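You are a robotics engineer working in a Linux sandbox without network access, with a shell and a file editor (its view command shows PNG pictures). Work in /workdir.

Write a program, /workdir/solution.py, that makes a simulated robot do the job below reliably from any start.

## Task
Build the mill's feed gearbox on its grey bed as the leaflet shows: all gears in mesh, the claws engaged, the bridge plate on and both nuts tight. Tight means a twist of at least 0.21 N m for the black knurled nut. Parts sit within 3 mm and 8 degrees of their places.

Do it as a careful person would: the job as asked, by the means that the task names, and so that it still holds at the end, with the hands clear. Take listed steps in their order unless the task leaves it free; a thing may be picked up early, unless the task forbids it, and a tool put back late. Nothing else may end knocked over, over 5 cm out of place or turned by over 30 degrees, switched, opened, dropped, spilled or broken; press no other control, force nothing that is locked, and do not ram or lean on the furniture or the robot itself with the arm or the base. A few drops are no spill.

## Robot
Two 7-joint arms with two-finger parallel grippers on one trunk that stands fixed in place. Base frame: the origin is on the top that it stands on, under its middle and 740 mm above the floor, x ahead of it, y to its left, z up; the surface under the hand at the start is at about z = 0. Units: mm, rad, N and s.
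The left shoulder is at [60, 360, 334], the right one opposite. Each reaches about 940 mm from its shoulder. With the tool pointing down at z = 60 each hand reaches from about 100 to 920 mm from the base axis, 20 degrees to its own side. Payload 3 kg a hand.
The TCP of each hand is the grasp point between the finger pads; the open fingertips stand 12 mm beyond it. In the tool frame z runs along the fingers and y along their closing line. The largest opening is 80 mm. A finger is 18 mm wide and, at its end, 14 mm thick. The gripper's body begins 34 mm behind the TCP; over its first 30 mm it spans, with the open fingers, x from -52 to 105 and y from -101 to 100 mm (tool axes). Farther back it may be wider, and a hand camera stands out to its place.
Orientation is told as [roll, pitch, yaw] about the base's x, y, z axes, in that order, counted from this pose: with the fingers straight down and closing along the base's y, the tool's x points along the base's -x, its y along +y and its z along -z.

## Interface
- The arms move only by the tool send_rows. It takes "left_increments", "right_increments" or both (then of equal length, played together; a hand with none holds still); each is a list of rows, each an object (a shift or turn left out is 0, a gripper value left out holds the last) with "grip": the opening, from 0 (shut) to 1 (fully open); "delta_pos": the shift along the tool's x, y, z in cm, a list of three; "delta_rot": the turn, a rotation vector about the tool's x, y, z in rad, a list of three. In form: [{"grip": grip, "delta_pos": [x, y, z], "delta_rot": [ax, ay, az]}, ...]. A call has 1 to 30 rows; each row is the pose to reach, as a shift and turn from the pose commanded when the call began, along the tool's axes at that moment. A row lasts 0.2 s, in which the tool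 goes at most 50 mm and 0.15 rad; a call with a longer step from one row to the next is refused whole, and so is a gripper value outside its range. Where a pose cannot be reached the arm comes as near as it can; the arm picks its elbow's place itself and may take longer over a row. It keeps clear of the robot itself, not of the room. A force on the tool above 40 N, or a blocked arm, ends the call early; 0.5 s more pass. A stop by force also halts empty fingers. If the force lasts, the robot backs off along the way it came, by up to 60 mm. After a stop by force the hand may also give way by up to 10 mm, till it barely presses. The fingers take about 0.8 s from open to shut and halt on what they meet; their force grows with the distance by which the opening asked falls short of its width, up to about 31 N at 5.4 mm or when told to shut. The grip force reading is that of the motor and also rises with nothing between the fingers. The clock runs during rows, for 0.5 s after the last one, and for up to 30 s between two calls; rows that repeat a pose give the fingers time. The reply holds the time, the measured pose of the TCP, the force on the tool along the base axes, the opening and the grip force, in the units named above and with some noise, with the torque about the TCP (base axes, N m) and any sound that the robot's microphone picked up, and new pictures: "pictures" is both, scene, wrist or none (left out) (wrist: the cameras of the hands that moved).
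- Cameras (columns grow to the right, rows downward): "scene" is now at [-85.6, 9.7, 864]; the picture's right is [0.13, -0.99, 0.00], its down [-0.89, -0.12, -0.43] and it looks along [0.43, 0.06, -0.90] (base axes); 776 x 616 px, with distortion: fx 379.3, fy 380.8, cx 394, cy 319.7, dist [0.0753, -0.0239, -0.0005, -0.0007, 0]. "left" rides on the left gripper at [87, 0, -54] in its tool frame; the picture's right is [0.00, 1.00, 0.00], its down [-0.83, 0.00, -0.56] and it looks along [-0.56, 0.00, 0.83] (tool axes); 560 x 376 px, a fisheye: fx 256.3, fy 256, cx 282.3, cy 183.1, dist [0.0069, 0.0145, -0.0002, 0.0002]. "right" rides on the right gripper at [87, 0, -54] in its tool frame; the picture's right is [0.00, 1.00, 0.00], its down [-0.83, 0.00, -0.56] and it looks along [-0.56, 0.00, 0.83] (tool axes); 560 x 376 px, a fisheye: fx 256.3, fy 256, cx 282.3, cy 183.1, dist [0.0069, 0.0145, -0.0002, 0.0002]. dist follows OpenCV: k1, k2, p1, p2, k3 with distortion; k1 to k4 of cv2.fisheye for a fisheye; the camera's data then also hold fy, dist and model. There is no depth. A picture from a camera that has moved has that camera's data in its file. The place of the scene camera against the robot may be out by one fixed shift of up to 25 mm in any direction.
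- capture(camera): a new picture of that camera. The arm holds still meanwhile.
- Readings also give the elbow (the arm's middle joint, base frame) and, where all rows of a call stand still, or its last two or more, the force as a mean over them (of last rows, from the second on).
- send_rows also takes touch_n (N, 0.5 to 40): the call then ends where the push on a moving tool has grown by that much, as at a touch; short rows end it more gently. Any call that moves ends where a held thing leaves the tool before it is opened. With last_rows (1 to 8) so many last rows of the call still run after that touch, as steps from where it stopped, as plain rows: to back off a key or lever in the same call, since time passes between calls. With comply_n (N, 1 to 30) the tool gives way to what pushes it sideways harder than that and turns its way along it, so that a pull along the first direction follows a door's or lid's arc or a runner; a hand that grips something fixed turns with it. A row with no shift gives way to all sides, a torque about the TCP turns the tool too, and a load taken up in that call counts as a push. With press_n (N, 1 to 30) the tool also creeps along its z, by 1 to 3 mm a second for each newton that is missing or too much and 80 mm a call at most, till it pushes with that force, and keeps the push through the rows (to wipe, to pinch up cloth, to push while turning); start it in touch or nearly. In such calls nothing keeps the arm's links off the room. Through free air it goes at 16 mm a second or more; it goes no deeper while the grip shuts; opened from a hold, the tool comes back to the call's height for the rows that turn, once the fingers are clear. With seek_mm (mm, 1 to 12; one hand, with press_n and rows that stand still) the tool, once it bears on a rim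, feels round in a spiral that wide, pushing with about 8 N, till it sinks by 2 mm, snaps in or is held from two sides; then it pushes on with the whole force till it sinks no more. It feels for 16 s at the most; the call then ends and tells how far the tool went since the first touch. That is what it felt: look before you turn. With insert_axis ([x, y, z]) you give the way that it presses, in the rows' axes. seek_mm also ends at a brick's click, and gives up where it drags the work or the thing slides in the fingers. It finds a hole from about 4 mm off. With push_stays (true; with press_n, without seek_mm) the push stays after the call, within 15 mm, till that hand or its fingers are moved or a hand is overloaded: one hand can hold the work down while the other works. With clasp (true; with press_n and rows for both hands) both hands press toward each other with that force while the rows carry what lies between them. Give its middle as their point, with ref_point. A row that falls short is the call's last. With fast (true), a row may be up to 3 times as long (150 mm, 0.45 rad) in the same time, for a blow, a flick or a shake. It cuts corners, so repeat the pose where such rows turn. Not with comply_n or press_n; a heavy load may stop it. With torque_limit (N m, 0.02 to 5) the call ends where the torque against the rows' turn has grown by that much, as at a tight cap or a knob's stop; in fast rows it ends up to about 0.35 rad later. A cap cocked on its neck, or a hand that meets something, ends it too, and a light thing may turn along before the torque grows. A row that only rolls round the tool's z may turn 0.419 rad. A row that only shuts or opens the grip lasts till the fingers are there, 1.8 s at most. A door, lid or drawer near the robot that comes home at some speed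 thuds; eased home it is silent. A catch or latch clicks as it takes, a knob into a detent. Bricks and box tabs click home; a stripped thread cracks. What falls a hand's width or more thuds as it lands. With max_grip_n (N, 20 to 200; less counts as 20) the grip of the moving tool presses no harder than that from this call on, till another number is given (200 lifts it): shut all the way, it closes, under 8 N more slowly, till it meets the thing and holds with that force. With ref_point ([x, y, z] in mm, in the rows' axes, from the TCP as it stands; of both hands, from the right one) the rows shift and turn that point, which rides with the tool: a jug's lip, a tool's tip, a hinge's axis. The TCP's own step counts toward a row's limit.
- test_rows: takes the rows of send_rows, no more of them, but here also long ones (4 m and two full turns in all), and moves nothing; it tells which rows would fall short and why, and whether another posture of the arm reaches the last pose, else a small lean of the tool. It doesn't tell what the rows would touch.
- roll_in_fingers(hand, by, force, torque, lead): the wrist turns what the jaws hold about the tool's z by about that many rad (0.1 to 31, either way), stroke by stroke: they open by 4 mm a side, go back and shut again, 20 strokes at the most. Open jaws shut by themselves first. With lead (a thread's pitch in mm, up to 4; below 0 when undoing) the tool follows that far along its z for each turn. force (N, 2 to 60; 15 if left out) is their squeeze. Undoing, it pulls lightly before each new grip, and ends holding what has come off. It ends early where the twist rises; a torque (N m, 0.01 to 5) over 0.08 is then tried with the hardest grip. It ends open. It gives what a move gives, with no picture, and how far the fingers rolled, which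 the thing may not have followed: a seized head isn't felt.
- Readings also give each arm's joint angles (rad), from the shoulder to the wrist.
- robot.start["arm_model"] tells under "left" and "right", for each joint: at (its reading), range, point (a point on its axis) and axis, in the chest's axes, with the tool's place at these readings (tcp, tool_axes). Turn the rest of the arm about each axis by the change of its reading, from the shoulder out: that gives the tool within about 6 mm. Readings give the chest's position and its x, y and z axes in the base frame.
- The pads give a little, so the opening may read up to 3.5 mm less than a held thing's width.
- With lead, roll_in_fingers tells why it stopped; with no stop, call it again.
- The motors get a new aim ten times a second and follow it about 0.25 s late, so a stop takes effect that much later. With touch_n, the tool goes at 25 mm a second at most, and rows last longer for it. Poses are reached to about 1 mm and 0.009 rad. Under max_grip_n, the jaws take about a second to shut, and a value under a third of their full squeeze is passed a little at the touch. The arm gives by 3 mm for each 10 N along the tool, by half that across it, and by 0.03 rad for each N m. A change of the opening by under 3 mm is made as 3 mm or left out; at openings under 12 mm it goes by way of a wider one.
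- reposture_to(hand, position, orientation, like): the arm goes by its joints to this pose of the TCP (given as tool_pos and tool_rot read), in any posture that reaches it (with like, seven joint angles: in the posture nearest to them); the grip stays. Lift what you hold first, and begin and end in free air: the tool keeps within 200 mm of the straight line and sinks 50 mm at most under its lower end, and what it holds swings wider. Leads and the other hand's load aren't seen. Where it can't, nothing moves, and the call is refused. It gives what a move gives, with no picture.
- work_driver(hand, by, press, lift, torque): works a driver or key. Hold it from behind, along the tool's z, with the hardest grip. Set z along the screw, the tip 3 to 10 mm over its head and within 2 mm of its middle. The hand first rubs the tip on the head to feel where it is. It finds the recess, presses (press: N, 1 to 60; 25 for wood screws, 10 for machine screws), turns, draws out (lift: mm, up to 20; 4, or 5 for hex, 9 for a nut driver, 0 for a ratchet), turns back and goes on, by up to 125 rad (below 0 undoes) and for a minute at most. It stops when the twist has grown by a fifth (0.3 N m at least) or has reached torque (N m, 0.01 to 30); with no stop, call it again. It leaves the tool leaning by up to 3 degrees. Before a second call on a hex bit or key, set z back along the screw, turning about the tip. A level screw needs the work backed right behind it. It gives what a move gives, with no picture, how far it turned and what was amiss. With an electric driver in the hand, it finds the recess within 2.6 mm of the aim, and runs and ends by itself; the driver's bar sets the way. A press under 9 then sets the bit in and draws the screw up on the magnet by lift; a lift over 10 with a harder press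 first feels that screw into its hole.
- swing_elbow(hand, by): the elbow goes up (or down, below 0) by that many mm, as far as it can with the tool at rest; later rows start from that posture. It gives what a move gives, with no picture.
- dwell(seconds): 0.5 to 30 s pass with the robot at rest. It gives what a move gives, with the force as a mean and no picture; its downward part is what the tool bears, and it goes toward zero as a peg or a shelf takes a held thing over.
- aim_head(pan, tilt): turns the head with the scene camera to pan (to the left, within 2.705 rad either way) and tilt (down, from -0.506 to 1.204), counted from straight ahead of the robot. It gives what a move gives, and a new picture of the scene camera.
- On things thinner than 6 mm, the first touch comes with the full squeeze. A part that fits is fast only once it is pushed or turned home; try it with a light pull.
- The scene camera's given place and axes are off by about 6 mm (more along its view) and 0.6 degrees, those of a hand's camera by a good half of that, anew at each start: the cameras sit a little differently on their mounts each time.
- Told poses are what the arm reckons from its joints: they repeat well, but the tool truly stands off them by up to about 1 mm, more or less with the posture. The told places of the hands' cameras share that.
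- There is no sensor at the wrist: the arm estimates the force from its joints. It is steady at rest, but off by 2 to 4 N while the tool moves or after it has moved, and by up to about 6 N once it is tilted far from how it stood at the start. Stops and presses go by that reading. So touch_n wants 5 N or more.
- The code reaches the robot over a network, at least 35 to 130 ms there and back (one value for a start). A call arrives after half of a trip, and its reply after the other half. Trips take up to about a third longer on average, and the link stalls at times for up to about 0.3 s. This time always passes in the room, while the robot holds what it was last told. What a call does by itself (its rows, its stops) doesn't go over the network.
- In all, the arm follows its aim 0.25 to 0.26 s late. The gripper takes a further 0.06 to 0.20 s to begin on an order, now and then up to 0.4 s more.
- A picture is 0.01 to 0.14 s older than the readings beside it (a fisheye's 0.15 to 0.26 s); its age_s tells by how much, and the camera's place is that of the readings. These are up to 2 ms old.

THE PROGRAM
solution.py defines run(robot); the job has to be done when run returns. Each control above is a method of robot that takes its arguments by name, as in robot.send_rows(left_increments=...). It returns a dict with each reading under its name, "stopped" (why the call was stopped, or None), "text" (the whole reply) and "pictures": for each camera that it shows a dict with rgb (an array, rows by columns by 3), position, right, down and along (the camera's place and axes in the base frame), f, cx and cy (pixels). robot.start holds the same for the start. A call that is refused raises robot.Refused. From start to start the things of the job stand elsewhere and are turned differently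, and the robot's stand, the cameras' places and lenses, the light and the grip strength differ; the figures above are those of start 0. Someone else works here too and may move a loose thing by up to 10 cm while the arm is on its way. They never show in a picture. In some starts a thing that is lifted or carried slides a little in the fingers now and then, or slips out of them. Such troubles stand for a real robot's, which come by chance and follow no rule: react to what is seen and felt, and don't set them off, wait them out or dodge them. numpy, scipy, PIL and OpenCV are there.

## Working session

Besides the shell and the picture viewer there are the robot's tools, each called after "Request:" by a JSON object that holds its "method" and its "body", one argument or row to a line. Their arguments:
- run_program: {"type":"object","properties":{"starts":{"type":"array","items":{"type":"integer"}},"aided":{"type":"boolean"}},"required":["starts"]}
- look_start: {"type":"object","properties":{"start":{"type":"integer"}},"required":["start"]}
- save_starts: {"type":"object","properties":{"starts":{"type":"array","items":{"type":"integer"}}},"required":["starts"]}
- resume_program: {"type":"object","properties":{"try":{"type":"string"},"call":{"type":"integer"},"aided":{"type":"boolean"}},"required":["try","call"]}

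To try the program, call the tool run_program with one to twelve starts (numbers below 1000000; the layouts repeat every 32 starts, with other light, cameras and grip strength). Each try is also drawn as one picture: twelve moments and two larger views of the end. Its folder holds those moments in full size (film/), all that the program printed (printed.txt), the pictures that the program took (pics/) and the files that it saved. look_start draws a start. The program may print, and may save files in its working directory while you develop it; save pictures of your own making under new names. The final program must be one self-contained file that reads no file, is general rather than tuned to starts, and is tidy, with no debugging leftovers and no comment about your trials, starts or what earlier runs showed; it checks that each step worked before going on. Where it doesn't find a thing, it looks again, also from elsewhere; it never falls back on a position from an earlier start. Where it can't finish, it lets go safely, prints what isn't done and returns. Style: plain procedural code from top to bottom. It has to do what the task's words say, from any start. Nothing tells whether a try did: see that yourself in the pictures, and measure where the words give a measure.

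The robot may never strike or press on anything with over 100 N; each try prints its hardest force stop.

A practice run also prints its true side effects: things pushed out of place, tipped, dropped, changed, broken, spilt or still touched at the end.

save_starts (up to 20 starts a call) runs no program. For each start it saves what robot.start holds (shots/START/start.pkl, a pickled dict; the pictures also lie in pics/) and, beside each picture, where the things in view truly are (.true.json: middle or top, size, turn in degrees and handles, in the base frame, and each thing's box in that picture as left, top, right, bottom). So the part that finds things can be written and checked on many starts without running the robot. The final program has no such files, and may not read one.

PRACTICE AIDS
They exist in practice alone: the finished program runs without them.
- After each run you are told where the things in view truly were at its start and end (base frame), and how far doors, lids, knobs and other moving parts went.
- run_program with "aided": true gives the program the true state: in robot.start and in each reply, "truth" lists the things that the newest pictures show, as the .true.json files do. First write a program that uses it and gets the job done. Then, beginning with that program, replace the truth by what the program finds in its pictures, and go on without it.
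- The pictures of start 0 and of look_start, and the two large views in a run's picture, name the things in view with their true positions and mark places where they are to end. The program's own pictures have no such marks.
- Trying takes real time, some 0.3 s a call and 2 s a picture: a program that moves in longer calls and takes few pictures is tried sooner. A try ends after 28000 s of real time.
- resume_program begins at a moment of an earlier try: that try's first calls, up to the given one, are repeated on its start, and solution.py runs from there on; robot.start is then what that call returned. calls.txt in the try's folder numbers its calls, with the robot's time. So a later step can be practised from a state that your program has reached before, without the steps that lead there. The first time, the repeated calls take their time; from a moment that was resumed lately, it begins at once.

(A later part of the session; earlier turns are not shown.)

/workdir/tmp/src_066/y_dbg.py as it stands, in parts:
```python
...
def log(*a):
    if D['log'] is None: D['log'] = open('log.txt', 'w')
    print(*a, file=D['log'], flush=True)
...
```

```bash
cd /workdir; grep -n "" runs/067_start220/log.txt | grep -v "refused\|way not\|      try" | cut -c1-200 | sed -n 1,170p
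```

```text
1:bed 0.6939332485198975 [264. -48.   0.] 1.5707963267948966
2:mount left 22 [-0.17  3.48 -0.95] [ 3.06  3.42 -0.46] [267.26 -41.85] 1.5718 px [0.12 0.29 0.5 ]
3:studs left [7.12409570813179, 3.0192858539521694]
4:mount right 24 [-3.68 -0.27  2.17] [-4.13  2.94 -1.24] [267.41 -42.66] 1.5707 px [0.16 0.43 0.64]
5:studs right [7.425629734992981, 3.478064998984337]
6:stock stand [156.   122.15   0.  ] 0.67 err -1.0
7:stock plate [336.   -81.85   0.  ] 0.85 err -1.0
8:stock cream gear [ 420.   -215.85    0.  ] 0.70 err -1.0
9:stock steel gear [ 250.   -499.85    0.  ] 0.25 err -1.0
10:stock brass gear [ 316.   -319.85    0.  ] 0.33 err -1.0
11:stock bush [ 188.   -125.85    0.  ] 0.59 err -1.0
12:stock bush [326.   168.15   0.  ] 0.51 err -1.0
13:stock bush [ 72.   250.15   0.  ] 0.38 err -1.0
14:stock pillar [460.    34.15   0.  ] 0.66 err -1.0
15:stock pillar [444.   136.15   0.  ] 0.50 err -1.0
16:stock spacer [ 474.   -373.85    0.  ] 0.73 err -1.0
17:stock black gear [ 236.   -257.85    0.  ] 0.52 err -1.0
18:stock nut [408.    50.15   0.  ] 0.74 err -1.0
19:stock nut [ 394.   -347.85    0.  ] 0.53 err -1.0
20:SAVE survey t 132.4
21:later bush [ 72.   250.15   0.  ] None
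22:('bush', -52.5, 20.0) left (0.9, 0.0, 0.0, 30.0, -32, 0.0, 0.0) [ 72.   250.15   0.  ] lean 0.00 cost 21.7 True t 132.4
23:   no posture left [ 72.38 246.36  44.51] -1.47
24:   no posture left [ 72.19 246.35  44.51] -1.52
25:   no posture left [ 72.   246.35  44.51] -1.57
26:   no posture left [ 72.61 246.4   44.51] -1.41
27:   no posture left [ 73.17 246.53  44.51] -1.26
28:later bush [ 72.   250.15   0.  ] None
29:('bush', -52.5, 20.0) right (-0.55, 0.0, 0.0, 30.0, 23, np.float64(-0.45), 0.0) [ 72.   250.15   0.  ] lean 0.00 cost 39.5 True t 152.0
30:   no posture right [ 72.   250.15  44.93] -4.61
31:   no posture right [ 72.   250.15  44.93] -4.66
32:   no posture right [ 72.   250.15  44.93] -4.55
33:later bush [ 72.   250.15   0.  ] None
34:('bush', -52.5, 20.0) left (1.1, 0.0, 0.0, 30.0, -29, 0.0, 0.0) [ 72.   250.15   0.  ] lean 0.00 cost 54.9 True t 162.9
35:   no posture left [ 61.91 241.02  39.46] -2.41
36:   no posture left [ 61.46 241.53  39.46] -2.46
37:   no posture left [ 62.37 240.53  39.46] -2.36
38:later bush [ 72.   250.15   0.  ] None
39:('bush', -52.5, 20.0) left (0.9, 0.0, 0.0, 30.0, -32, np.float64(0.45), 0.0) [ 72.   250.15   0.  ] lean 0.00 cost 70.8 True t 173.5
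40:   no posture left [ 72.38 246.36  44.51] -1.47
41:   no posture left [ 72.19 246.35  44.51] -1.52
42:   no posture left [ 72.61 246.4   44.51] -1.41
43:   no posture left [ 72.   246.35  44.51] -1.57
44:   no posture left [ 73.17 246.53  44.51] -1.26
45:later bush [ 72.   250.15   0.  ] None
46:('bush', -52.5, 20.0) left (1.1, 0.0, 0.0, 30.0, -36, 0.0, 0.0) [ 72.   250.15   0.  ] lean 0.00 cost 89.1 True t 173.5
47:   no posture left [ 67.1  245.72  43.46] -2.41
48:   no posture left [ 67.32 245.48  43.46] -2.36
49:later bush [ 72.   250.15   0.  ] None
50:('bush', -52.5, 20.0) left (1.1, 0.0, 0.0, 30.0, -29, np.float64(0.45), 0.0) [ 72.   250.15   0.  ] lean 0.00 cost 107.4 True t 173.5
51:   no posture left [ 61.91 241.02  39.46] -2.41
52:   no posture left [ 61.46 241.53  39.46] -2.46
53:   no posture left [ 62.37 240.53  39.46] -2.36
54:later bush [ 72.   250.15   0.  ] None
55:('bush', -52.5, 20.0) left (1.1, 0.0, 0.0, 30.0, -36, np.float64(0.45), 0.0) [ 72.   250.15   0.  ] lean 0.00 cost 126.2 True t 173.5
56:   no posture left [ 67.1  245.72  43.46] -2.41
57:   no posture left [ 67.32 245.48  43.46] -2.36
58:later bush [ 72.   250.15   0.  ] None
59:('bush', -52.5, 20.0) left (0.9, 0.0, 0.0, 30.0, -25, 0.0, 0.0) [ 72.   250.15   0.  ] lean 0.00 cost 142.9 True t 173.5
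60:   no posture left [ 73.74 239.49  40.51] -1.41
61:   no posture left [ 64.36 242.51  40.51] -2.36
62:later bush [ 72.   250.15   0.  ] None
63:('bush', -52.5, 20.0) left (1.0, 0.0, 0.0, 30.0, -27, np.float64(0.45), 0.0) [ 72.   250.15   0.  ] lean 0.00 cost 159.4 True t 173.5
64:   no posture left [ 62.93 241.94  40.06] -2.41
65:   no posture left [ 63.35 241.5   40.06] -2.36
66:later bush [ 72.   250.15   0.  ] None
67:('bush', -52.5, 20.0) left (1.0, 0.0, 0.0, 30.0, -27, 0.0, 0.0) [ 72.   250.15   0.  ] lean 0.00 cost 175.7 True t 173.5
68:   no posture left [ 63.35 241.5   40.06] -2.36
69:   no posture left [ 62.93 241.94  40.06] -2.41
70:later bush [ 72.   250.15   0.  ] None
71:('bush', -52.5, 20.0) left (0.9, 0.0, 0.0, 30.0, -25, np.float64(0.45), 0.0) [ 72.   250.15   0.  ] lean 0.00 cost 195.8 True t 173.5
72:   no posture left [ 73.74 239.49  40.51] -1.41
73:   no posture left [ 64.36 242.51  40.51] -2.36
74:later bush [ 72.   250.15   0.  ] None
75:('bush', -52.5, 20.0) left (1.0, 0.0, 0.0, 30.0, -34, 0.0, 0.0) [ 72.   250.15   0.  ] lean 0.00 cost 214.8 True t 173.5
76:   no posture left [ 68.3  246.45  44.06] -2.36
77:later bush [ 72.   250.15   0.  ] None
78:('bush', -52.5, 20.0) right (0.9, 0.0, 0.0, 30.0, -25, np.float64(0.45), 0.0) [ 72.   250.15   0.  ] lean 0.00 cost 231.0 True t 173.5
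79:   no posture right [ 64.36 242.51  40.51] -2.36
80:later bush [ 72.   250.15   0.  ] None
81:('bush', -52.5, 20.0) left (1.0, 0.0, 0.0, 30.0, -34, np.float64(0.45), 0.0) [ 72.   250.15   0.  ] lean 0.00 cost 246.9 True t 248.4
82:   no posture left [ 68.3  246.45  44.06] -2.36
83:later bush [ 72.   250.15   0.  ] None
84:later steel gear [ 250.   -499.85    0.  ] 39.160963510235995
85:('steel gear', 0.0, 24.0) right (0.2, 0.0, 0.0, 41.0, -5, 0.0, 0.0) [ 250.   -499.85    0.  ] lean 0.00 cost 35.7 True t 255.2
89:   fit steel gear [ 254.   -501.95    0.  ] moved [ 4.  -2.1  0. ] 0.00 score 0.47 truth -1.0
94:   TOUCHED 0.0 [-0.6  -0.15  7.25] True
95:   TOUCHED 0.9 [0.8  0.85 7.15] True
96:   TOUCHED -0.9 [-0.6  -0.75  7.45] True
97:   TOUCHED 1.8 [1.6  0.85 7.45] True
98:   TOUCHED -1.8 [-1.6  -0.85  7.65] True
99:   PICK FAILED [-1.6  -1.05 11.65] None 41.0
100:later steel gear [ 254.   -501.95    0.  ] 61.44611049174088
101:('steel gear', 0.0, 24.0) right (-0.35, 0.0, 0.0, 41.0, 9, 0.0, 0.0) [ 254.   -501.95    0.  ] lean 0.00 cost 54.4 True t 293.2
102:   fit steel gear [ 249.5  -501.25    0.  ] moved [-4.5  0.7  0. ] 0.00 score 0.42 truth -1.0
107:   TOUCHED 0.0 [-0.1   0.35  7.24] True
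108:   TOUCHED 0.9 [ 0.5  -1.05  7.44] True
109:   TOUCHED -0.9 [-0.8   0.65  7.44] True
110:   TOUCHED 1.8 [ 0.9  -1.35  7.44] True
111:   TOUCHED -1.8 [-1.3   1.55  7.24] True
112:   PICK FAILED [-1.1   1.25 10.94] None 41.0
113:later steel gear [ 249.5  -501.25    0.  ] 98.94004441466737
114:('steel gear', 0.0, 24.0) right (-0.35, 0.0, 0.0, 88.0, 5, 0.0, 0.0) [ 249.5  -501.25    0.  ] lean 0.00 cost 81.8 True t 323.2
115:   fit steel gear [ 249.5  -501.65    0.  ] moved [ 0.  -0.4  0. ] 0.00 score 0.43 truth -1.0
120:   grip right width 57.8 [-0.4  -0.25 -0.06]
121:   PICK FAILED [-0.4  -0.25 -0.06] None 57.8
122:later steel gear [ 249.5  -501.65    0.  ] None
123:DRAG steel gear [ 249.5  -501.65    0.  ] right ('drag', 0.0, 0.2, 0.0) cost 29.2 t 342.4
124:   fit steel gear [ 252.9  -501.65    0.  ] moved [3.4 0.  0. ] 0.00 score 0.52 truth -1.0
129:   on top [ -3.69  -0.2  112.86] [-1.3, -0.1, -0.6] shift [ 0. 30.  0.]
130:   pressed [ -3.69  -0.2  112.86] [-1.3, -0.1, -0.6]
131:   dragged [ -3.49  -0.4  112.16] [-1.6, 0.3, -0.4] []
136:   CANDIDATE steel gear [ 249.41 -502.05    0.  ] 0.76 [ 252.01 -503.45   11.5 ] lean 0.00 yaw 0.00 truly []
137:later steel gear [ 252.01 -503.45    0.  ] 39.5996132641026
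138:('steel gear', 0.0, 24.0) right (0.2, 0.0, 0.0, 41.0, -5, 0.0, 0.0) [ 252.01 -503.45    0.  ] lean 0.00 cost 36.2 True t 391.8
139:   fit steel gear [ 251.81 -502.65    0.  ] moved [-0.2  0.8  0. ] 0.00 score 0.49 truth -1.0
144:   TOUCHED 0.0 [ 0.19 -1.25 81.75] False
145:   PICK FAILED [ 0.19 -1.25 81.75] None 41.0
146:later steel gear [ 251.81 -502.65    0.  ] 73.34256817801918
147:('steel gear', 0.0, 24.0) right (-0.35, 0.0, 0.0, 41.0, 9, 0.0, 0.0) [ 251.81 -502.65    0.  ] lean 0.00 cost 54.7 True t 410.8
148:   fit steel gear [ 249.71 -502.55    0.  ] moved [-2.1  0.1  0. ] 0.00 score 0.41 truth -1.0
153:   TOUCHED 0.0 [-0.01  0.05  7.04] True
154:   TOUCHED 0.9 [-0.11 -1.65  7.14] True
155:   TOUCHED -0.9 [0.49 1.05 7.34] True
156:   TOUCHED 1.8 [ 0.49 -2.05  7.24] True
157:   TOUCHED -1.8 [-1.11  2.05  7.14] True
158:   PICK FAILED [-2.21  2.55 10.94] None 41.0
159:later steel gear [ 249.71 -502.55    0.  ] 99.16797042853901
160:('steel gear', 0.0, 24.0) right (-0.35, 0.0, 0.0, 88.0, 5, 0.0, 0.0) [ 249.71 -502.55    0.  ] lean 0.00 cost 82.0 True t 441.1
161:   fit steel gear [ 249.51 -501.75    0.  ] moved [-0.2  0.8  0. ] 0.00 score 0.43 truth -1.0
166:   grip right width 57.8 [ 0.19 -0.25 -0.46]
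167:   PICK FAILED [ 0.19 -0.25 -0.46] None 57.8
168:later steel gear [ 249.51 -501.75    0.  ] None
169:DRAG steel gear [ 249.51 -501.75    0.  ] right ('drag', 0.0, 0.2, 0.0) cost 29.2 t 460.9
170:   fit steel gear [ 253.31 -502.15    0.  ] moved [ 3.8 -0.4  0. ] 0.00 score 0.53 truth -1.0
175:   on top [ -4.14   0.19 112.76] [-0.2, 0.6, -1.4] shift [30.   51.96  0.  ]
176:   pressed [ -4.14   0.19 112.76] [-0.2, 0.6, -1.4]
177:   dragged [ -3.74   1.19 111.56] [-0.1, 1.0, -1.2] []
182:   CANDIDATE steel gear [ 249.57 -500.96    0.  ] 0.75 [ 252.17 -503.66   11.5 ] lean 0.00 yaw 0.00 truly []
183:later steel gear [ 252.17 -503.66    0.  ] 38.96362040513194
184:('steel gear', 0.0, 24.0) right (0.2, 0.0, 0.0, 41.0, -5, 0.0, 0.0) [ 252.17 -503.66    0.  ] lean 0.00 cost 35.5 True t 512.9
185:   fit steel gear [ 254.07 -503.16    0.  ] moved [1.9 0.5 0. ] 0.00 score 0.47 truth -1.0
190:   TOUCHED 0.0 [ 0.23 -0.24  7.55] True
191:   TOUCHED 0.9 [0.63 1.36 7.55] True
192:   TOUCHED -0.9 [-0.77 -0.74  7.75] True
193:   TOUCHED 1.8 [0.63 1.36 7.65] True
194:   TOUCHED -1.8 [-0.87 -1.14  7.65] True
195:   PICK FAILED [-0.87 -1.54 11.15] None 40.8
196:later steel gear [ 254.07 -503.16    0.  ] 73.05378790978541
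197:('steel gear', 0.0, 24.0) right (-0.35, 0.0, 0.0, 41.0, 9, 0.0, 0.0) [ 254.07 -503.16    0.  ] lean 0.00 cost 54.4 True t 545.1
198:   fit steel gear [ 249.37 -501.76    0.  ] moved [-4.7  1.4  0. ] 0.00 score 0.42 truth -1.0
203:   TOUCHED 0.0 [ 0.03 -0.04  7.34] True
204:   TOUCHED 0.9 [ 0.33 -0.44  7.34] True
205:   TOUCHED -0.9 [-0.17 -0.04  7.24] True
206:   TOUCHED 1.8 [ 0.63 -0.44  7.24] True
207:   TOUCHED -1.8 [-0.67  0.86  7.24] True
208:   PICK FAILED [-0.87  0.86 10.94] None 40.8
209:later steel gear [ 249.37 -501.76    0.  ] 99.2129646012458
210:('steel gear', 0.0, 24.0) right (-0.35, 0.0, 0.0, 88.0, 5, 0.0, 0.0) [ 249.37 -501.76    0.  ] lean 0.00 cost 82.1 True t 575.0
211:   fit steel gear [ 249.17 -502.06    0.  ] moved [-0.2 -0.3  0. ] 0.00 score 0.43 truth -1.0
216:   grip right width 57.8 [ 0.23 -0.64  0.04]
217:   PICK FAILED [ 0.23 -0.64  0.04] None 57.8
218:later steel gear [ 249.17 -502.06    0.  ] None
219:DRAG steel gear [ 249.17 -502.06    0.  ] right ('drag', 0.0, 0.2, 0.0) cost 29.4 t 594.5
220:   fit steel gear [ 252.07 -503.16    0.  ] moved [ 2.9 -1.1  0. ] 0.00 score 0.52 truth -1.0
225:   on top [ -3.19   1.02 113.66] [-0.1, 0.9, 0.9] shift [ 0. 30.  0.]
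226:   pressed [ -3.39   1.22 112.36] [-0.4, 1.0, 0.9]
227:   dragged [ -3.19   1.12 112.46] [-0.3, 1.1, 0.7] []
232:   CANDIDATE steel gear [ 248.88 -502.04    0.  ] 0.76 [ 252.28 -504.04   11.5 ] lean 0.00 yaw 0.00 truly []
233:later steel gear [ 252.28 -504.04    0.  ] 39.26247139031347
```

```bash
cd /workdir; ls runs/067_start222 | grep -v "^v" ; grep -n "seek" runs/067_start222/calls.txt | cut -c1-600 | head; grep -h "SEEK" runs/06[01679]_*/log.txt | wc -l; grep -h -B1 "SEEK" runs/06[01679]_*/log.txt | cut -c1-200 | grep -v "^--" | head -150
```

```text
calls.txt
film
film.png
log.txt
pics
printed.txt
solution.py
step1.state
step10.state
step11.state
step12.state
step13.state
step14.state
step15.state
step16.state
step2.state
step3.state
step4.state
step5.state
step6.state
step7.state
step8.state
step9.state
survey.state
88
   STOP send_rows stopped in row 5 (right hand): it sank and bears again, or is held from two sides; the commanded pose is now the measured one [array([268.6, 155.1,  48.5]), array([146.8, 852. , 380.
   SEEK [268.39 155.41  23.6 ] 838.9 stopped in row 5 (right hand): it sank and bears again, or is held from two sides; the commanded pose is now the measured one
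   STOP send_rows stopped in row 5 (right hand): it sank and bears again, or is held from two sides; the commanded pose is now the measured one [array([267.7, 102.6,  60.6]), array([145.1, 852.6, 379.
   SEEK [267.54 102.57  46.9 ] 1022.2 stopped in row 5 (right hand): it sank and bears again, or is held from two sides; the commanded pose is now the measured one
   STOP send_rows stopped in row 5 (right hand): it sank and bears again, or is held from two sides; the commanded pose is now the measured one [array([267.2, -42.9,  48.4]), array([144.4, 852.3, 379.
   SEEK [267.37 -42.67  24.19] 916.6 stopped in row 5 (right hand): it sank and bears again, or is held from two sides; the commanded pose is now the measured one
   STOP send_rows stopped in row 5 (right hand): it sank and bears again, or is held from two sides; the commanded pose is now the measured one [array([267. , -97.1,  61.2]), array([144.8, 852.5, 379.
   SEEK [267.   -97.46  47.8 ] 1099.5 stopped in row 5 (right hand): it sank and bears again, or is held from two sides; the commanded pose is now the measured one
   STOP send_rows stopped in row 5 (right hand): it sank and bears again, or is held from two sides; the commanded pose is now the measured one [array([268. ,   4.5,  60.3]), array([145. , 852.8, 380.
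   SEEK [267.96   4.23  46.9 ] 709.9 stopped in row 5 (right hand): it sank and bears again, or is held from two sides; the commanded pose is now the measured one
   STOP send_rows stopped in row 5 (right hand): it sank and bears again, or is held from two sides; the commanded pose is now the measured one [array([268. ,   4.1,  64.5]), array([145.4, 852.9, 380.
   SEEK [268.02   3.84  50.6 ] 970.1 stopped in row 5 (right hand): it sank and bears again, or is held from two sides; the commanded pose is now the measured one
   STOP send_rows stopped in row 5 (right hand): it sank and bears again, or is held from two sides; the commanded pose is now the measured one [array([ 268.5, -144. ,   53.5]), array([145.8, 852.1, 3
   SEEK [ 268.62 -143.98   28.9 ] 743.5 stopped in row 5 (right hand): it sank and bears again, or is held from two sides; the commanded pose is now the measured one
   STOP send_rows stopped in row 5 (right hand): it sank and bears again, or is held from two sides; the commanded pose is now the measured one [array([266., -45.,  50.]), array([144.7, 852.5, 380.1])
   SEEK [265.7 -44.8  24.8] 591.3 stopped in row 5 (right hand): it sank and bears again, or is held from two sides; the commanded pose is now the measured one
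   STOP send_rows stopped in row 5 (right hand): it sank and bears again, or is held from two sides; the commanded pose is now the measured one [array([268.6, -95.5,  73.9]), array([144.6, 852.5, 380.
   SEEK [268.25 -95.82  46.2 ] 893.9 stopped in row 5 (right hand): it sank and bears again, or is held from two sides; the commanded pose is now the measured one
   STOP send_rows stopped in row 5 (right hand): it sank and bears again, or is held from two sides; the commanded pose is now the measured one [array([267.8, -93.4,  48.3]), array([144.9, 852.8, 380.
   SEEK [268.04 -92.88  23.5 ] 597.9 stopped in row 5 (right hand): it sank and bears again, or is held from two sides; the commanded pose is now the measured one
   STOP send_rows stopped in row 5 (right hand): it sank and bears again, or is held from two sides; the commanded pose is now the measured one [array([266.9, 156.6,  48.3]), array([144.8, 852.9, 380.
   SEEK [267.19 156.65  23.5 ] 752.4 stopped in row 5 (right hand): it sank and bears again, or is held from two sides; the commanded pose is now the measured one
   STOP send_rows stopped in row 5 (right hand): it sank and bears again, or is held from two sides; the commanded pose is now the measured one [array([267.6, 103.5,  59.7]), array([144.8, 853. , 380.
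   SEEK [267.5  102.92  46.5 ] 914.4 stopped in row 5 (right hand): it sank and bears again, or is held from two sides; the commanded pose is now the measured one
   STOP send_rows stopped in row 5 (left hand): it sank and bears again, or is held from two sides; the commanded pose is now the measured one [array([ 145.3, -852.6,  380.3]), array([267. ,  58.1,  4
   SEEK [266.74  57.74  24.5 ] 581.8 stopped in row 5 (left hand): it sank and bears again, or is held from two sides; the commanded pose is now the measured one
   STOP send_rows stopped in row 5 (right hand): it sank and bears again, or is held from two sides; the commanded pose is now the measured one [array([267.2, -44.4,  49.2]), array([144.7, 852.8, 379.
   SEEK [266.95 -44.74  24.2 ] 664.0 stopped in row 5 (right hand): it sank and bears again, or is held from two sides; the commanded pose is now the measured one
   STOP send_rows stopped in row 5 (right hand): it sank and bears again, or is held from two sides; the commanded pose is now the measured one [array([265.1, -97.7,  72.3]), array([144.8, 852.9, 380.
   SEEK [265.27 -97.21  47.29] 837.8 stopped in row 5 (right hand): it sank and bears again, or is held from two sides; the commanded pose is now the measured one
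   STOP send_rows stopped in row 5 (left hand): it sank and bears again, or is held from two sides; the commanded pose is now the measured one [array([ 144.6, -852.5,  379.5]), array([267. ,  57.9, 10
   SEEK [267.12  57.77  88.  ] 1033.0 stopped in row 5 (left hand): it sank and bears again, or is held from two sides; the commanded pose is now the measured one
   STOP send_rows stopped in row 5 (right hand): it sank and bears again, or is held from two sides; the commanded pose is now the measured one [array([266.8,   6.9,  48.5]), array([144.2, 852.7, 379.
   SEEK [266.73   6.66  23.3 ] 660.6 stopped in row 5 (right hand): it sank and bears again, or is held from two sides; the commanded pose is now the measured one
   STOP send_rows stopped in row 5 (right hand): it sank and bears again, or is held from two sides; the commanded pose is now the measured one [array([267.1, -46.3,  72.2]), array([144.4, 852.5, 380.
   SEEK [267.16 -46.37  47.4 ] 889.6 stopped in row 5 (right hand): it sank and bears again, or is held from two sides; the commanded pose is now the measured one
   STOP send_rows stopped in row 5 (right hand): it sank and bears again, or is held from two sides; the commanded pose is now the measured one [array([ 267.5, -108. ,  106.8]), array([144.7, 853. , 3
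   SEEK [ 267.45 -107.7    87.4 ] 1399.0 stopped in row 5 (right hand): it sank and bears again, or is held from two sides; the commanded pose is now the measured one
   STOP send_rows stopped in row 5 (right hand): it sank and bears again, or is held from two sides; the commanded pose is now the measured one [array([268.6, -44.7,  49.2]), array([144.7, 852.7, 380.
   SEEK [268.83 -44.93  24.2 ] 557.9 stopped in row 5 (right hand): it sank and bears again, or is held from two sides; the commanded pose is now the measured one
   down [ 0.32 -0.31 65.7 ] stopped in row 4 ( [0.9, -0.6, 0.3]
   SEEK [266.21 -42.74  46.7 ] 767.8 None
   STOP send_rows stopped in row 5 (left hand): it sank and bears again, or is held from two sides; the commanded pose is now the measured one [array([ 145.4, -852.5,  380.2]), array([268.9, -43.1,  4
   SEEK [268.57 -42.96  24.9 ] 768.4 stopped in row 5 (left hand): it sank and bears again, or is held from two sides; the commanded pose is now the measured one
   STOP send_rows stopped in row 5 (left hand): the force on the tool passed its limit at 40 N (the readings are from after the stop); the commanded pose is now the mea [array([ 144.7, -853.3,  379.5]
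   SEEK [267.09 -40.95  51.21] 924.0 stopped in row 5 (left hand): the force on the tool passed its limit at 40 N (the readings are from after the stop); the commanded pose is now the measured one
   STOP send_rows stopped in row 5 (left hand): the force on the tool passed its limit at 40 N (the readings are from after the stop); the commanded pose is now the mea [array([ 144.9, -853.3,  379.6]
   SEEK [267.44 -38.86  47.23] 931.2 stopped in row 5 (left hand): the force on the tool passed its limit at 40 N (the readings are from after the stop); the commanded pose is now the measured one
   STOP send_rows stopped in row 5 (right hand): it sank and bears again, or is held from two sides; the commanded pose is now the measured one [array([266.8,  56.1,  48.4]), array([145.1, 853. , 379.
   SEEK [266.61  56.22  23.9 ] 606.5 stopped in row 5 (right hand): it sank and bears again, or is held from two sides; the commanded pose is now the measured one
   STOP send_rows stopped in row 5 (right hand): it sank and bears again, or is held from two sides; the commanded pose is now the measured one [array([265.4,   3.9,  72. ]), array([145. , 852.6, 379.
   SEEK [265.78   4.12  47.1 ] 785.4 stopped in row 5 (right hand): it sank and bears again, or is held from two sides; the commanded pose is now the measured one
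   STOP send_rows stopped in row 5 (left hand): it sank and bears again, or is held from two sides; the commanded pose is now the measured one [array([ 145.1, -852.7,  380.1]), array([217.5,   6.5,  5
   SEEK [217.21   6.85  24.2 ] 633.2 stopped in row 5 (left hand): it sank and bears again, or is held from two sides; the commanded pose is now the measured one
   STOP send_rows stopped in row 5 (left hand): it sank and bears again, or is held from two sides; the commanded pose is now the measured one [array([ 145.2, -852.4,  380.2]), array([ 266.3, -156.8, 
   SEEK [ 266.41 -156.96   87.6 ] 1634.8 stopped in row 5 (left hand): it sank and bears again, or is held from two sides; the commanded pose is now the measured one
   STOP send_rows stopped in row 5 (right hand): it sank and bears again, or is held from two sides; the commanded pose is now the measured one [array([268.1,  54.4,  49.3]), array([144.5, 852.9, 379.
   SEEK [268.08  55.29  25.11] 560.5 stopped in row 5 (right hand): it sank and bears again, or is held from two sides; the commanded pose is now the measured one
   STOP send_rows stopped in row 5 (left hand): it sank and bears again, or is held from two sides; the commanded pose is now the measured one [array([ 145.2, -852.7,  380.3]), array([ 266.7, -157.7, 
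   SEEK [ 266.85 -157.95   88.7 ] 1346.3 stopped in row 5 (left hand): it sank and bears again, or is held from two sides; the commanded pose is now the measured one
   STOP send_rows stopped in row 5 (right hand): it sank and bears again, or is held from two sides; the commanded pose is now the measured one [array([264.9,   2.1,  61.1]), array([144.9, 852.4, 380.
   SEEK [264.99   2.38  47.9 ] 828.4 stopped in row 5 (right hand): it sank and bears again, or is held from two sides; the commanded pose is now the measured one
   STOP send_rows stopped in row 5 (right hand): it sank and bears again, or is held from two sides; the commanded pose is now the measured one [array([267.3, -58.2,  61.9]), array([145. , 852.4, 380.
   SEEK [267.47 -57.86  19.9 ] 937.7 stopped in row 5 (right hand): it sank and bears again, or is held from two sides; the commanded pose is now the measured one
   STOP send_rows stopped in row 5 (right hand): it sank and bears again, or is held from two sides; the commanded pose is now the measured one [array([265.7, 206. ,  71.2]), array([145.1, 853. , 379.
   SEEK [265.62 205.8   46.  ] 951.8 stopped in row 5 (right hand): it sank and bears again, or is held from two sides; the commanded pose is now the measured one
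   STOP send_rows stopped in row 5 (right hand): it sank and bears again, or is held from two sides; the commanded pose is now the measured one [array([265.6, 231.4,  86. ]), array([144.8, 852.8, 379.
   SEEK [265.63 251.1   72.56] 1222.0 stopped in row 5 (right hand): it sank and bears again, or is held from two sides; the commanded pose is now the measured one
   STOP send_rows stopped in row 5 (left hand): it sank and bears again, or is held from two sides; the commanded pose is now the measured one [array([ 146.1, -852.5,  380.3]), array([ 267.2, -140.9, 
   SEEK [ 266.99 -141.11   24.2 ] 661.1 stopped in row 5 (left hand): it sank and bears again, or is held from two sides; the commanded pose is now the measured one
   STOP send_rows stopped in row 5 (left hand): it sank and bears again, or is held from two sides; the commanded pose is now the measured one [array([ 145. , -852.9,  380. ]), array([266. ,   4.7,  6
   SEEK [266.1    4.14  47.  ] 783.0 stopped in row 5 (left hand): it sank and bears again, or is held from two sides; the commanded pose is now the measured one
   STOP send_rows stopped in row 5 (right hand): it sank and bears again, or is held from two sides; the commanded pose is now the measured one [array([268.2,   5. ,  60.3]), array([144.9, 852.9, 379.
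   SEEK [268.08   4.8   46.9 ] 895.8 stopped in row 5 (right hand): it sank and bears again, or is held from two sides; the commanded pose is now the measured one
   STOP send_rows stopped in row 5 (left hand): it sank and bears again, or is held from two sides; the commanded pose is now the measured one [array([ 144.3, -852.9,  379.9]), array([ 268. , -140.7, 
   SEEK [ 267.82 -140.6    25.9 ] 931.3 stopped in row 5 (left hand): it sank and bears again, or is held from two sides; the commanded pose is now the measured one
   STOP send_rows stopped in row 5 (left hand): it sank and bears again, or is held from two sides; the commanded pose is now the measured one [array([ 144.2, -852.5,  379.7]), array([ 267.5, -142.5, 
   SEEK [ 267.52 -142.61   49.6 ] 1093.2 stopped in row 5 (left hand): it sank and bears again, or is held from two sides; the commanded pose is now the measured one
   STOP send_rows stopped in row 5 (right hand): it sank and bears again, or is held from two sides; the commanded pose is now the measured one [array([ 268.2, -196.1,   73.4]), array([144.6, 852.8, 3
   SEEK [ 267.77 -196.35   47.1 ] 1277.3 stopped in row 5 (right hand): it sank and bears again, or is held from two sides; the commanded pose is now the measured one
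   STOP send_rows stopped in row 5 (right hand): it sank and bears again, or is held from two sides; the commanded pose is now the measured one [array([266.5, -94.7,  60.5]), array([145.4, 852.9, 379.
   SEEK [266.5  -95.29  46.81] 1068.2 stopped in row 5 (right hand): it sank and bears again, or is held from two sides; the commanded pose is now the measured one
   STOP send_rows stopped in row 5 (left hand): it sank and bears again, or is held from two sides; the commanded pose is now the measured one [array([ 520.6, -555.4,  379.8]), array([267. , 554.1,  5
   SEEK [266.18 554.55  29.62] 666.7 stopped in row 5 (left hand): it sank and bears again, or is held from two sides; the commanded pose is now the measured one
   STOP send_rows stopped in row 5 (left hand): it sank and bears again, or is held from two sides; the commanded pose is now the measured one [array([ 520.7, -555.2,  380. ]), array([267.6, 556.8,  5
   SEEK [267.57 557.36  30.6 ] 728.8 stopped in row 5 (left hand): it sank and bears again, or is held from two sides; the commanded pose is now the measured one
   STOP send_rows stopped in row 5 (left hand): it sank and bears again, or is held from two sides; the commanded pose is now the measured one [array([ 520.7, -555.2,  380. ]), array([270.4, 557.6,  5
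   SEEK [270.22 557.93  25.9 ] 742.0 stopped in row 5 (left hand): it sank and bears again, or is held from two sides; the commanded pose is now the measured one
   down [-0.72  0.21 94.07]  [-0.8, -0.4, -1.6]
   SEEK [ 216.59 -106.99   94.07] 1378.0 None
   STOP send_rows stopped in row 5 (right hand): it sank and bears again, or is held from two sides; the commanded pose is now the measured one [array([ 207.8, -101.5,  100. ]), array([145.1, 852.6, 3
   SEEK [ 216.19 -106.92   84.25] 1403.5 stopped in row 5 (right hand): it sank and bears again, or is held from two sides; the commanded pose is now the measured one
   STOP send_rows stopped in row 5 (left hand): it sank and bears again, or is held from two sides; the commanded pose is now the measured one [array([ 145.4, -852.7,  380.3]), array([268.3, -41.8,  4
   SEEK [268.3 -41.8  24. ] 634.2 stopped in row 5 (left hand): it sank and bears again, or is held from two sides; the commanded pose is now the measured one
   STOP send_rows stopped in row 5 (right hand): it sank and bears again, or is held from two sides; the commanded pose is now the measured one [array([267.3, 158.3,  48.6]), array([146.4, 852.2, 380.
   SEEK [267.57 158.46  23.7 ] 834.0 stopped in row 5 (right hand): it sank and bears again, or is held from two sides; the commanded pose is now the measured one
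   down [ 0.14 -0.54 85.9 ] stopped in row 5 ( [-0.7, 1.9, -1.3]
   SEEK [263.58 160.09  84.38] 1266.2 None
   down [-0.01  0.38 84.8 ] stopped in row 5 ( [-0.2, 2.0, -1.9]
   SEEK [263.89 161.76  84.5 ] 1308.9 None
   down [ 0.01  0.05 86.  ] stopped in row 4 ( [-0.9, -0.7, 1.3]
   SEEK [269.99 161.73  82.8 ] 1377.4 None
   down [ 0.43 -0.57 82.8 ] stopped in row 5 ( [0.1, 2.0, -2.3]
   SEEK [272.02 161.63  82.8 ] 1398.9 None
   down [-0.35 -0.02 82.6 ] stopped in row 5 ( [-1.0, 0.8, 0.1]
   SEEK [273.67 161.11  82.5 ] 1442.0 None
   down [ 0.27 -0.32 85.86] stopped in row 4 ( [-1.8, -1.0, 3.6]
   SEEK [265.87 154.44  82.9 ] 1501.4 None
   down [-0.29  0.66 83.16] stopped in row 5 ( [-1.5, 1.1, -1.0]
   SEEK [266.01 159.01  82.96] 1522.8 None
   down [ 0.49  0.41 82.9 ] stopped in row 5 ( [-0.4, 1.1, -1.9]
   SEEK [267.7  158.64  82.86] 1565.7 None
   down [-0.09 -0.37 85.9 ] stopped in row 3 ( [0.4, 1.6, -0.7]
   SEEK [270.44 162.95  82.8 ] 1622.8 None
   down [-0.99  0.37 82.7 ] stopped in row 5 ( [-1.2, 1.2, -1.7]
   SEEK [270.66 164.89  82.6 ] 1644.4 None
   down [ 0.27  0.19 82.7 ] stopped in row 5 ( [-0.2, -0.2, 0.0]
   SEEK [271.91 165.89  82.8 ] 1687.2 None
   down [ 0.7   0.31 85.94] stopped in row 4 ( [1.0, 0.9, -1.9]
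   SEEK [267.85 162.37  83.16] 1746.3 None
   down [-0.28 -0.01 83.46] stopped in row 5 ( [-0.6, 1.8, -2.2]
   SEEK [269.23 162.69  83.02] 1768.1 None
   down [-0.24 -0.36 83.3 ] stopped in row 4 ( [1.0, 1.3, -0.5]
   SEEK [270.35 161.76  83.16] 1810.7 None
   down [-0.09 -0.04 85.9 ] stopped in row 4 ( [0.5, 1.9, -0.9]
   SEEK [270.39 163.45  82.7 ] 1872.8 None
   down [ 0.52 -0.06 82.8 ] stopped in row 5 ( [-0.4, 0.7, -0.5]
   SEEK [272.02 164.85  82.8 ] 1894.2 None
   down [ 0.08  0.35 82.7 ] stopped in row 5 ( [-0.6, 0.3, -0.7]
   SEEK [273.25 164.16  82.4 ] 1937.1 None
   down [ 0.53 -0.54 85.98] stopped in row 4 ( [-0.9, 1.7, -1.2]
   SEEK [268.14 164.36  83.12] 1995.7 None
   down [ 0.76  0.51 83.11] stopped in row 4 ( [-1.1, 1.0, -0.9]
   SEEK [270.11 165.88  83.01] 2017.1 None
   down [-0.3  -0.88 83.56] stopped in row 5 ( [-0.1, 1.5, -2.4]
   SEEK [271.61 165.47  83.16] 2060.0 None
   down [ 0.08 -0.48 85.9 ] stopped in row 4 ( [-0.9, 1.9, -0.2]
   SEEK [270.64 162.68  82.6 ] 2115.3 None
   down [ 0.4   0.07 82.6 ] stopped in row 5 ( [0.5, 1.1, -1.1]
   SEEK [271.45 163.31  82.5 ] 2136.6 None
   down [-0.29 -0.26 82.8 ] stopped in row 5 ( [-0.3, 1.4, -1.1]
   SEEK [271.82 163.37  82.5 ] 2179.3 None
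   down [-0.19 -0.06 85.82] stopped in row 5 ( [0.7, 1.5, 0.3]
   SEEK [266.28 164.18  83.06] 2238.2 None
   down [ 0.44  0.47 83.1 ] stopped in row 5 ( [0.4, 0.6, -0.3]
   SEEK [267.29 165.62  83.32] 2259.6 None
   down [ 0.03  0.71 82.98] stopped in row 5 ( [0.4, 1.6, 0.2]
   SEEK [268.47 164.97  82.72] 2302.3 None
   down [-0.29  0.72 86.2 ] stopped in row 4 ( [-0.5, 0.5, -1.8]
   SEEK [265.15 164.02  82.7 ] 2361.2 None
```

```bash
cd /workdir; ls tmp/*.py | tr '\n' ' '; cat tmp/mock.py; cat tmp/lv.py; ls runs/067_start220 | head -50
```

```text
tmp/a.py tmp/a1.py tmp/a2.py tmp/a3.py tmp/a4.py tmp/a5.py tmp/a6.py tmp/ax.py tmp/ax2.py tmp/ax3.py tmp/b.py tmp/b1.py tmp/b_arm_numeric.py tmp/ba.py tmp/beds.py tmp/c.py tmp/cal.py tmp/cov.py tmp/det.py tmp/e1.py tmp/ed.py tmp/edge.py tmp/el.py tmp/ex.py tmp/ex2.py tmp/final_a.py tmp/fm.py tmp/fz.py tmp/geo.py tmp/hm.py tmp/hm2.py tmp/ik.py tmp/ik2.py tmp/ik3.py tmp/lay.py tmp/lf.py tmp/lv.py tmp/mock.py tmp/o1.py tmp/om.py tmp/om2.py tmp/om3.py tmp/om4.py tmp/p1.py tmp/p2.py tmp/plot.py tmp/seq.py tmp/st1.py tmp/st2.py tmp/stat.py tmp/sv.py tmp/t.py tmp/t26.py tmp/t28.py tmp/tg.py tmp/tq.py tmp/v1.py tmp/why.py tmp/why2.py import sys,pickle,time
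exec(open('/workdir/solution.py').read())
log=print
def load(path):
    S.clear(); S.update(pickle.load(open(path,'rb'))); S['reading']={}; S['views']=[]
def show(p): return p and ('%.1f'%p[0],p[2],p[3]['name'],'later',np.array(p[3]['later']),p[4])
import sys,glob,pickle
exec(open('/workdir/solution.py').read())
def lv(f, mount=None):
    d=pickle.load(open(f,'rb')); h=d['hand']
    S.setdefault('mat',{}); S.setdefault('mount',{}); S.setdefault('bed',{})
    S['reading']=d['r']; S['mount'][h]=d['mount'] if mount is None else mount; S['bed'][h]=d['bed']
    v=make_view(h,d['pic'],*d['pose']); v['rgb']=d['pic']['rgb']; v['d']=d
    return v
def crop(v,centre,half=40,k=5,pts=()):
    c=project(v,np.array([centre],float))[0]
    M=np.array([[k,0,k*(half-c[0])],[0,k,k*(half-c[1])]])
    im=cv2.warpAffine(v['rgb'],M,(2*half*k,2*half*k),flags=cv2.INTER_CUBIC)[...,::-1].copy()
    for P in pts:
        for p in project(v,np.array(P,float).reshape(-1,3)):
            q=M@np.r_[p,1]; cv2.circle(im,(int(q[0]*8),int(q[1]*8)),8,(0,0,255),-1,cv2.LINE_AA,3)
    return im
def grid_out(ims,n,f='/workdir/tmp/m.png'):
    ims=list(ims)
    while len(ims)%n: ims.append(ims[0]*0)
    cv2.imwrite(f,np.vstack([np.hstack(ims[i:i+n]) for i in range(0,len(ims),n)]))
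calls.txt
film
film.png
log.txt
pics
printed.txt
solution.py
step1.state
step2.state
step3.state
step4.state
step5.state
step6.state
step7.state
survey.state
v000_v.pkl
v001_v.pkl
v002_v.pkl
v003_v.pkl
v004_v.pkl
v005_v.pkl
v006_v.pkl
v007_v.pkl
v008_v.pkl
v009_v.pkl
v010_v.pkl
v011_v.pkl
v012_v.pkl
v013_v.pkl
v014_v.pkl
v015_v.pkl
v016_v.pkl
v017_v.pkl
v018_v.pkl
v019_v.pkl
v020_v.pkl
v021_v.pkl
v022_v.pkl
v023_v.pkl
v024_v.pkl
v025_v.pkl
v026_v.pkl
v027_v.pkl
v028_v.pkl
v029_v.pkl
v030_high_steel.pkl
v031_low_steel.pkl
v032_high_steel.pkl
v033_low_steel.pkl
v034_high_steel.pkl
```

```bash
cd /workdir; cat > tmp/sk.py <<'EOF'
import re,glob,collections
R=collections.defaultdict(list)
for f in sorted(glob.glob('/workdir/runs/0[56]*_start*/log.txt')):
    kind=None; last=None; grip=None
    for l in open(f):
        m=re.match(r"\('([a-z ]+)', ([-\d.]+), ([\d.]+)\) (\w+) \(([-\d.]+), [^,]*, [^,]*, ([\d.]+)",l)
        if m: kind,seat,grip=m[1],float(m[3]),(float(m[5]),float(m[6]))
        m=re.match(r"   down \[\s*([-\d.]+)\s+([-\d.]+)\s+([-\d.]+)\s*\]",l)
        if m: last=float(m[3])
        m=re.match(r"   SEEK \[\s*([-\d.]+)\s+([-\d.]+)\s+([-\d.]+)\s*\] [\d.]+ (.*)",l)
        if m and kind and kind!='nut':
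            s=re.search(r'limit at (\d+)',m[4])
            R[kind].append((last,float(m[3]),grip,'F'+s[1] if s else 'ok' if 'sank' in m[4] else m[4][:25],f[14:26]))
for k,v in R.items():
    print(k,len(v))
    for e in sorted(v): print('    %.1f -> %.1f'%e[:2],*e[2:])
EOF
python3 tmp/sk.py; sed -n '/^69[0-9]\|^70[0-9]/p' runs/067_start222/calls.txt | head -0; awk '$0 ~ /t=?.?(89[5-9]|90[0-9])\./' runs/067_start222/calls.txt | cut -c1-250 | head -20; head -3 runs/067_start222/calls.txt | cut -c1-200
```

```text
axle 1
    20.1 -> 4.9 (0.0, 24.0) ok 058_start160
steel gear 33
    30.6 -> 22.5 (0.0, 41.0) ok 058_start163
    30.6 -> 22.6 (0.0, 41.0) ok 058_start163
    30.6 -> 25.9 (0.2, 41.0) ok 066_start213
    31.0 -> 24.0 (0.0, 41.0) ok 067_start226
    31.6 -> 24.2 (0.0, 41.0) ok 066_start205
    31.6 -> 24.9 (0.0, 41.0) ok 061_start197
    31.9 -> 28.9 (0.0, 41.0) ok 060_start179
    32.0 -> 24.5 (0.0, 41.0) ok 061_start192
    32.2 -> 23.6 (0.0, 41.0) ok 058_start161
    32.4 -> 23.7 (0.0, 41.0) ok 067_start218
    32.4 -> 24.8 (0.0, 41.0) ok 058_start160
    32.5 -> 24.0 (0.0, 41.0) ok 067_start217
    32.5 -> 24.2 (0.0, 41.0) ok 060_start156
    32.5 -> 25.1 (0.0, 41.0) ok 061_start201
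    32.6 -> 23.3 (0.0, 41.0) ok 061_start194
    32.6 -> 24.2 (0.0, 41.0) ok 061_start195
    32.7 -> 24.2 (0.2, 41.0) ok 061_start199
    32.8 -> 23.8 (0.0, 41.0) ok 067_start222
    32.9 -> 23.5 (0.0, 41.0) ok 060_start190
    32.9 -> 23.6 (0.0, 41.0) ok 060_start154
    32.9 -> 24.2 (0.0, 41.0) ok 061_start193
    32.9 -> 24.8 (0.0, 41.0) ok 060_start182
    33.1 -> 23.9 (0.0, 41.0) ok 061_start198
    33.1 -> 25.9 (0.35, 41.0) ok 066_start211
    33.4 -> 23.9 (0.0, 41.0) ok 067_start225
    33.4 -> 29.6 (0.2, 41.0) ok 066_start213
    34.2 -> 33.4 (0.0, 41.0) None 058_start170
    34.5 -> 31.1 (0.0, 41.0) None 058_start170
    34.6 -> 33.2 (0.0, 41.0) None 058_start170
    34.7 -> 23.5 (0.0, 41.0) ok 060_start191
    35.6 -> 25.4 (0.0, 41.0) ok 058_start170
    38.5 -> 32.9 (0.0, 41.0) ok 058_start170
    56.2 -> 30.6 (0.2, 41.0) ok 066_start213
cream gear 21
    53.7 -> 47.0 (0.0, 83.0) ok 067_start223
    54.0 -> 47.2 (0.0, 41.0) ok 058_start166
    54.0 -> 47.9 (0.0, 83.0) ok 061_start203
    54.3 -> 45.0 (0.0, 41.0) F112 067_start222
    54.4 -> 46.8 (0.0, 83.0) ok 066_start212
    54.4 -> 46.9 (0.0, 83.0) ok 060_start171
    54.7 -> 46.0 (0.0, 41.0) ok 066_start204
    54.7 -> 46.9 (0.0, 83.0) ok 060_start154
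    54.7 -> 47.8 (0.0, 83.0) ok 060_start156
    54.8 -> 47.0 (0.0, 83.0) ok 066_start206
    54.8 -> 47.1 (0.0, 41.0) ok 061_start198
    54.9 -> 46.2 (0.35, 41.0) ok 060_start189
    54.9 -> 46.5 (0.0, 83.0) ok 060_start191
    54.9 -> 46.6 (0.0, 83.0) ok 067_start227
    54.9 -> 47.7 (0.35, 41.0) ok 067_start221
    55.0 -> 46.9 (0.0, 83.0) ok 066_start210
    55.0 -> 47.0 (0.0, 83.0) ok 058_start160
    55.1 -> 47.4 (0.0, 41.0) ok 061_start194
    55.3 -> 47.3 (0.0, 41.0) ok 061_start193
    56.1 -> 47.1 (0.2, 41.0) ok 066_start211
    58.6 -> 50.6 (0.0, 83.0) ok 060_start178
plate 33
    74.6 -> 72.6 (0.0, 44.0) ok 066_start204
    80.5 -> 67.5 (0.0, 44.0) ok 058_start163
    80.9 -> 80.5 (0.0, 44.0) ok 058_start163
    82.6 -> 82.5 (0.0, 44.0) None 067_start218
    82.6 -> 82.5 (0.0, 44.0) None 067_start218
    82.7 -> 82.4 (0.0, 44.0) None 067_start218
    82.7 -> 82.6 (0.0, 44.0) None 067_start218
    82.7 -> 82.8 (0.0, 44.0) None 067_start218
    82.8 -> 82.5 (0.0, 44.0) None 067_start218
    82.8 -> 82.8 (0.0, 44.0) None 067_start218
    82.8 -> 82.8 (0.0, 44.0) None 067_start218
    82.9 -> 82.7 (0.0, 44.0) None 067_start218
    82.9 -> 82.9 (0.0, 44.0) None 067_start218
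    83.0 -> 82.7 (0.0, 44.0) None 067_start218
    83.1 -> 83.0 (0.0, 44.0) None 067_start218
    83.1 -> 83.3 (0.0, 44.0) None 067_start218
    83.1 -> 83.0 (0.0, 44.0) None 067_start218
    83.2 -> 83.0 (0.0, 44.0) None 067_start218
    83.3 -> 83.2 (0.0, 44.0) None 067_start218
    83.5 -> 83.0 (0.0, 44.0) None 067_start218
    83.6 -> 83.2 (0.0, 44.0) None 067_start218
    84.8 -> 84.5 (0.0, 44.0) None 067_start218
    85.8 -> 83.1 (0.0, 44.0) None 067_start218
    85.9 -> 82.9 (0.0, 44.0) None 067_start218
    85.9 -> 67.8 (0.0, 44.0) ok 067_start222
    85.9 -> 82.6 (0.0, 44.0) None 067_start218
    85.9 -> 82.7 (0.0, 44.0) None 067_start218
    85.9 -> 82.8 (0.0, 44.0) None 067_start218
    85.9 -> 84.4 (0.0, 44.0) None 067_start218
    85.9 -> 83.2 (0.0, 44.0) None 067_start218
    86.0 -> 83.1 (0.0, 44.0) None 067_start218
    86.0 -> 82.8 (0.0, 44.0) None 067_start218
    86.2 -> 82.7 (0.0, 44.0) None 067_start218
brass gear 5
    48.7 -> 47.2 (-0.45, 58.0) F40 061_start197
    49.3 -> 40.6 (-0.35, 38.0) ok 067_start225
    53.7 -> 51.2 (-0.45, 58.0) F40 061_start197
    58.8 -> 49.6 (0.0, 58.0) ok 066_start211
    65.7 -> 46.7 (0.0, 58.0) None 061_start196
pillar 2
    84.2 -> 19.9 (0.0, 34.0) ok 061_start203
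    84.5 -> 19.8 (0.0, 34.0) ok 067_start223
1 4.0 s reposture_to
2 6.1 s reposture_to
3 7.8 s send_rows
```

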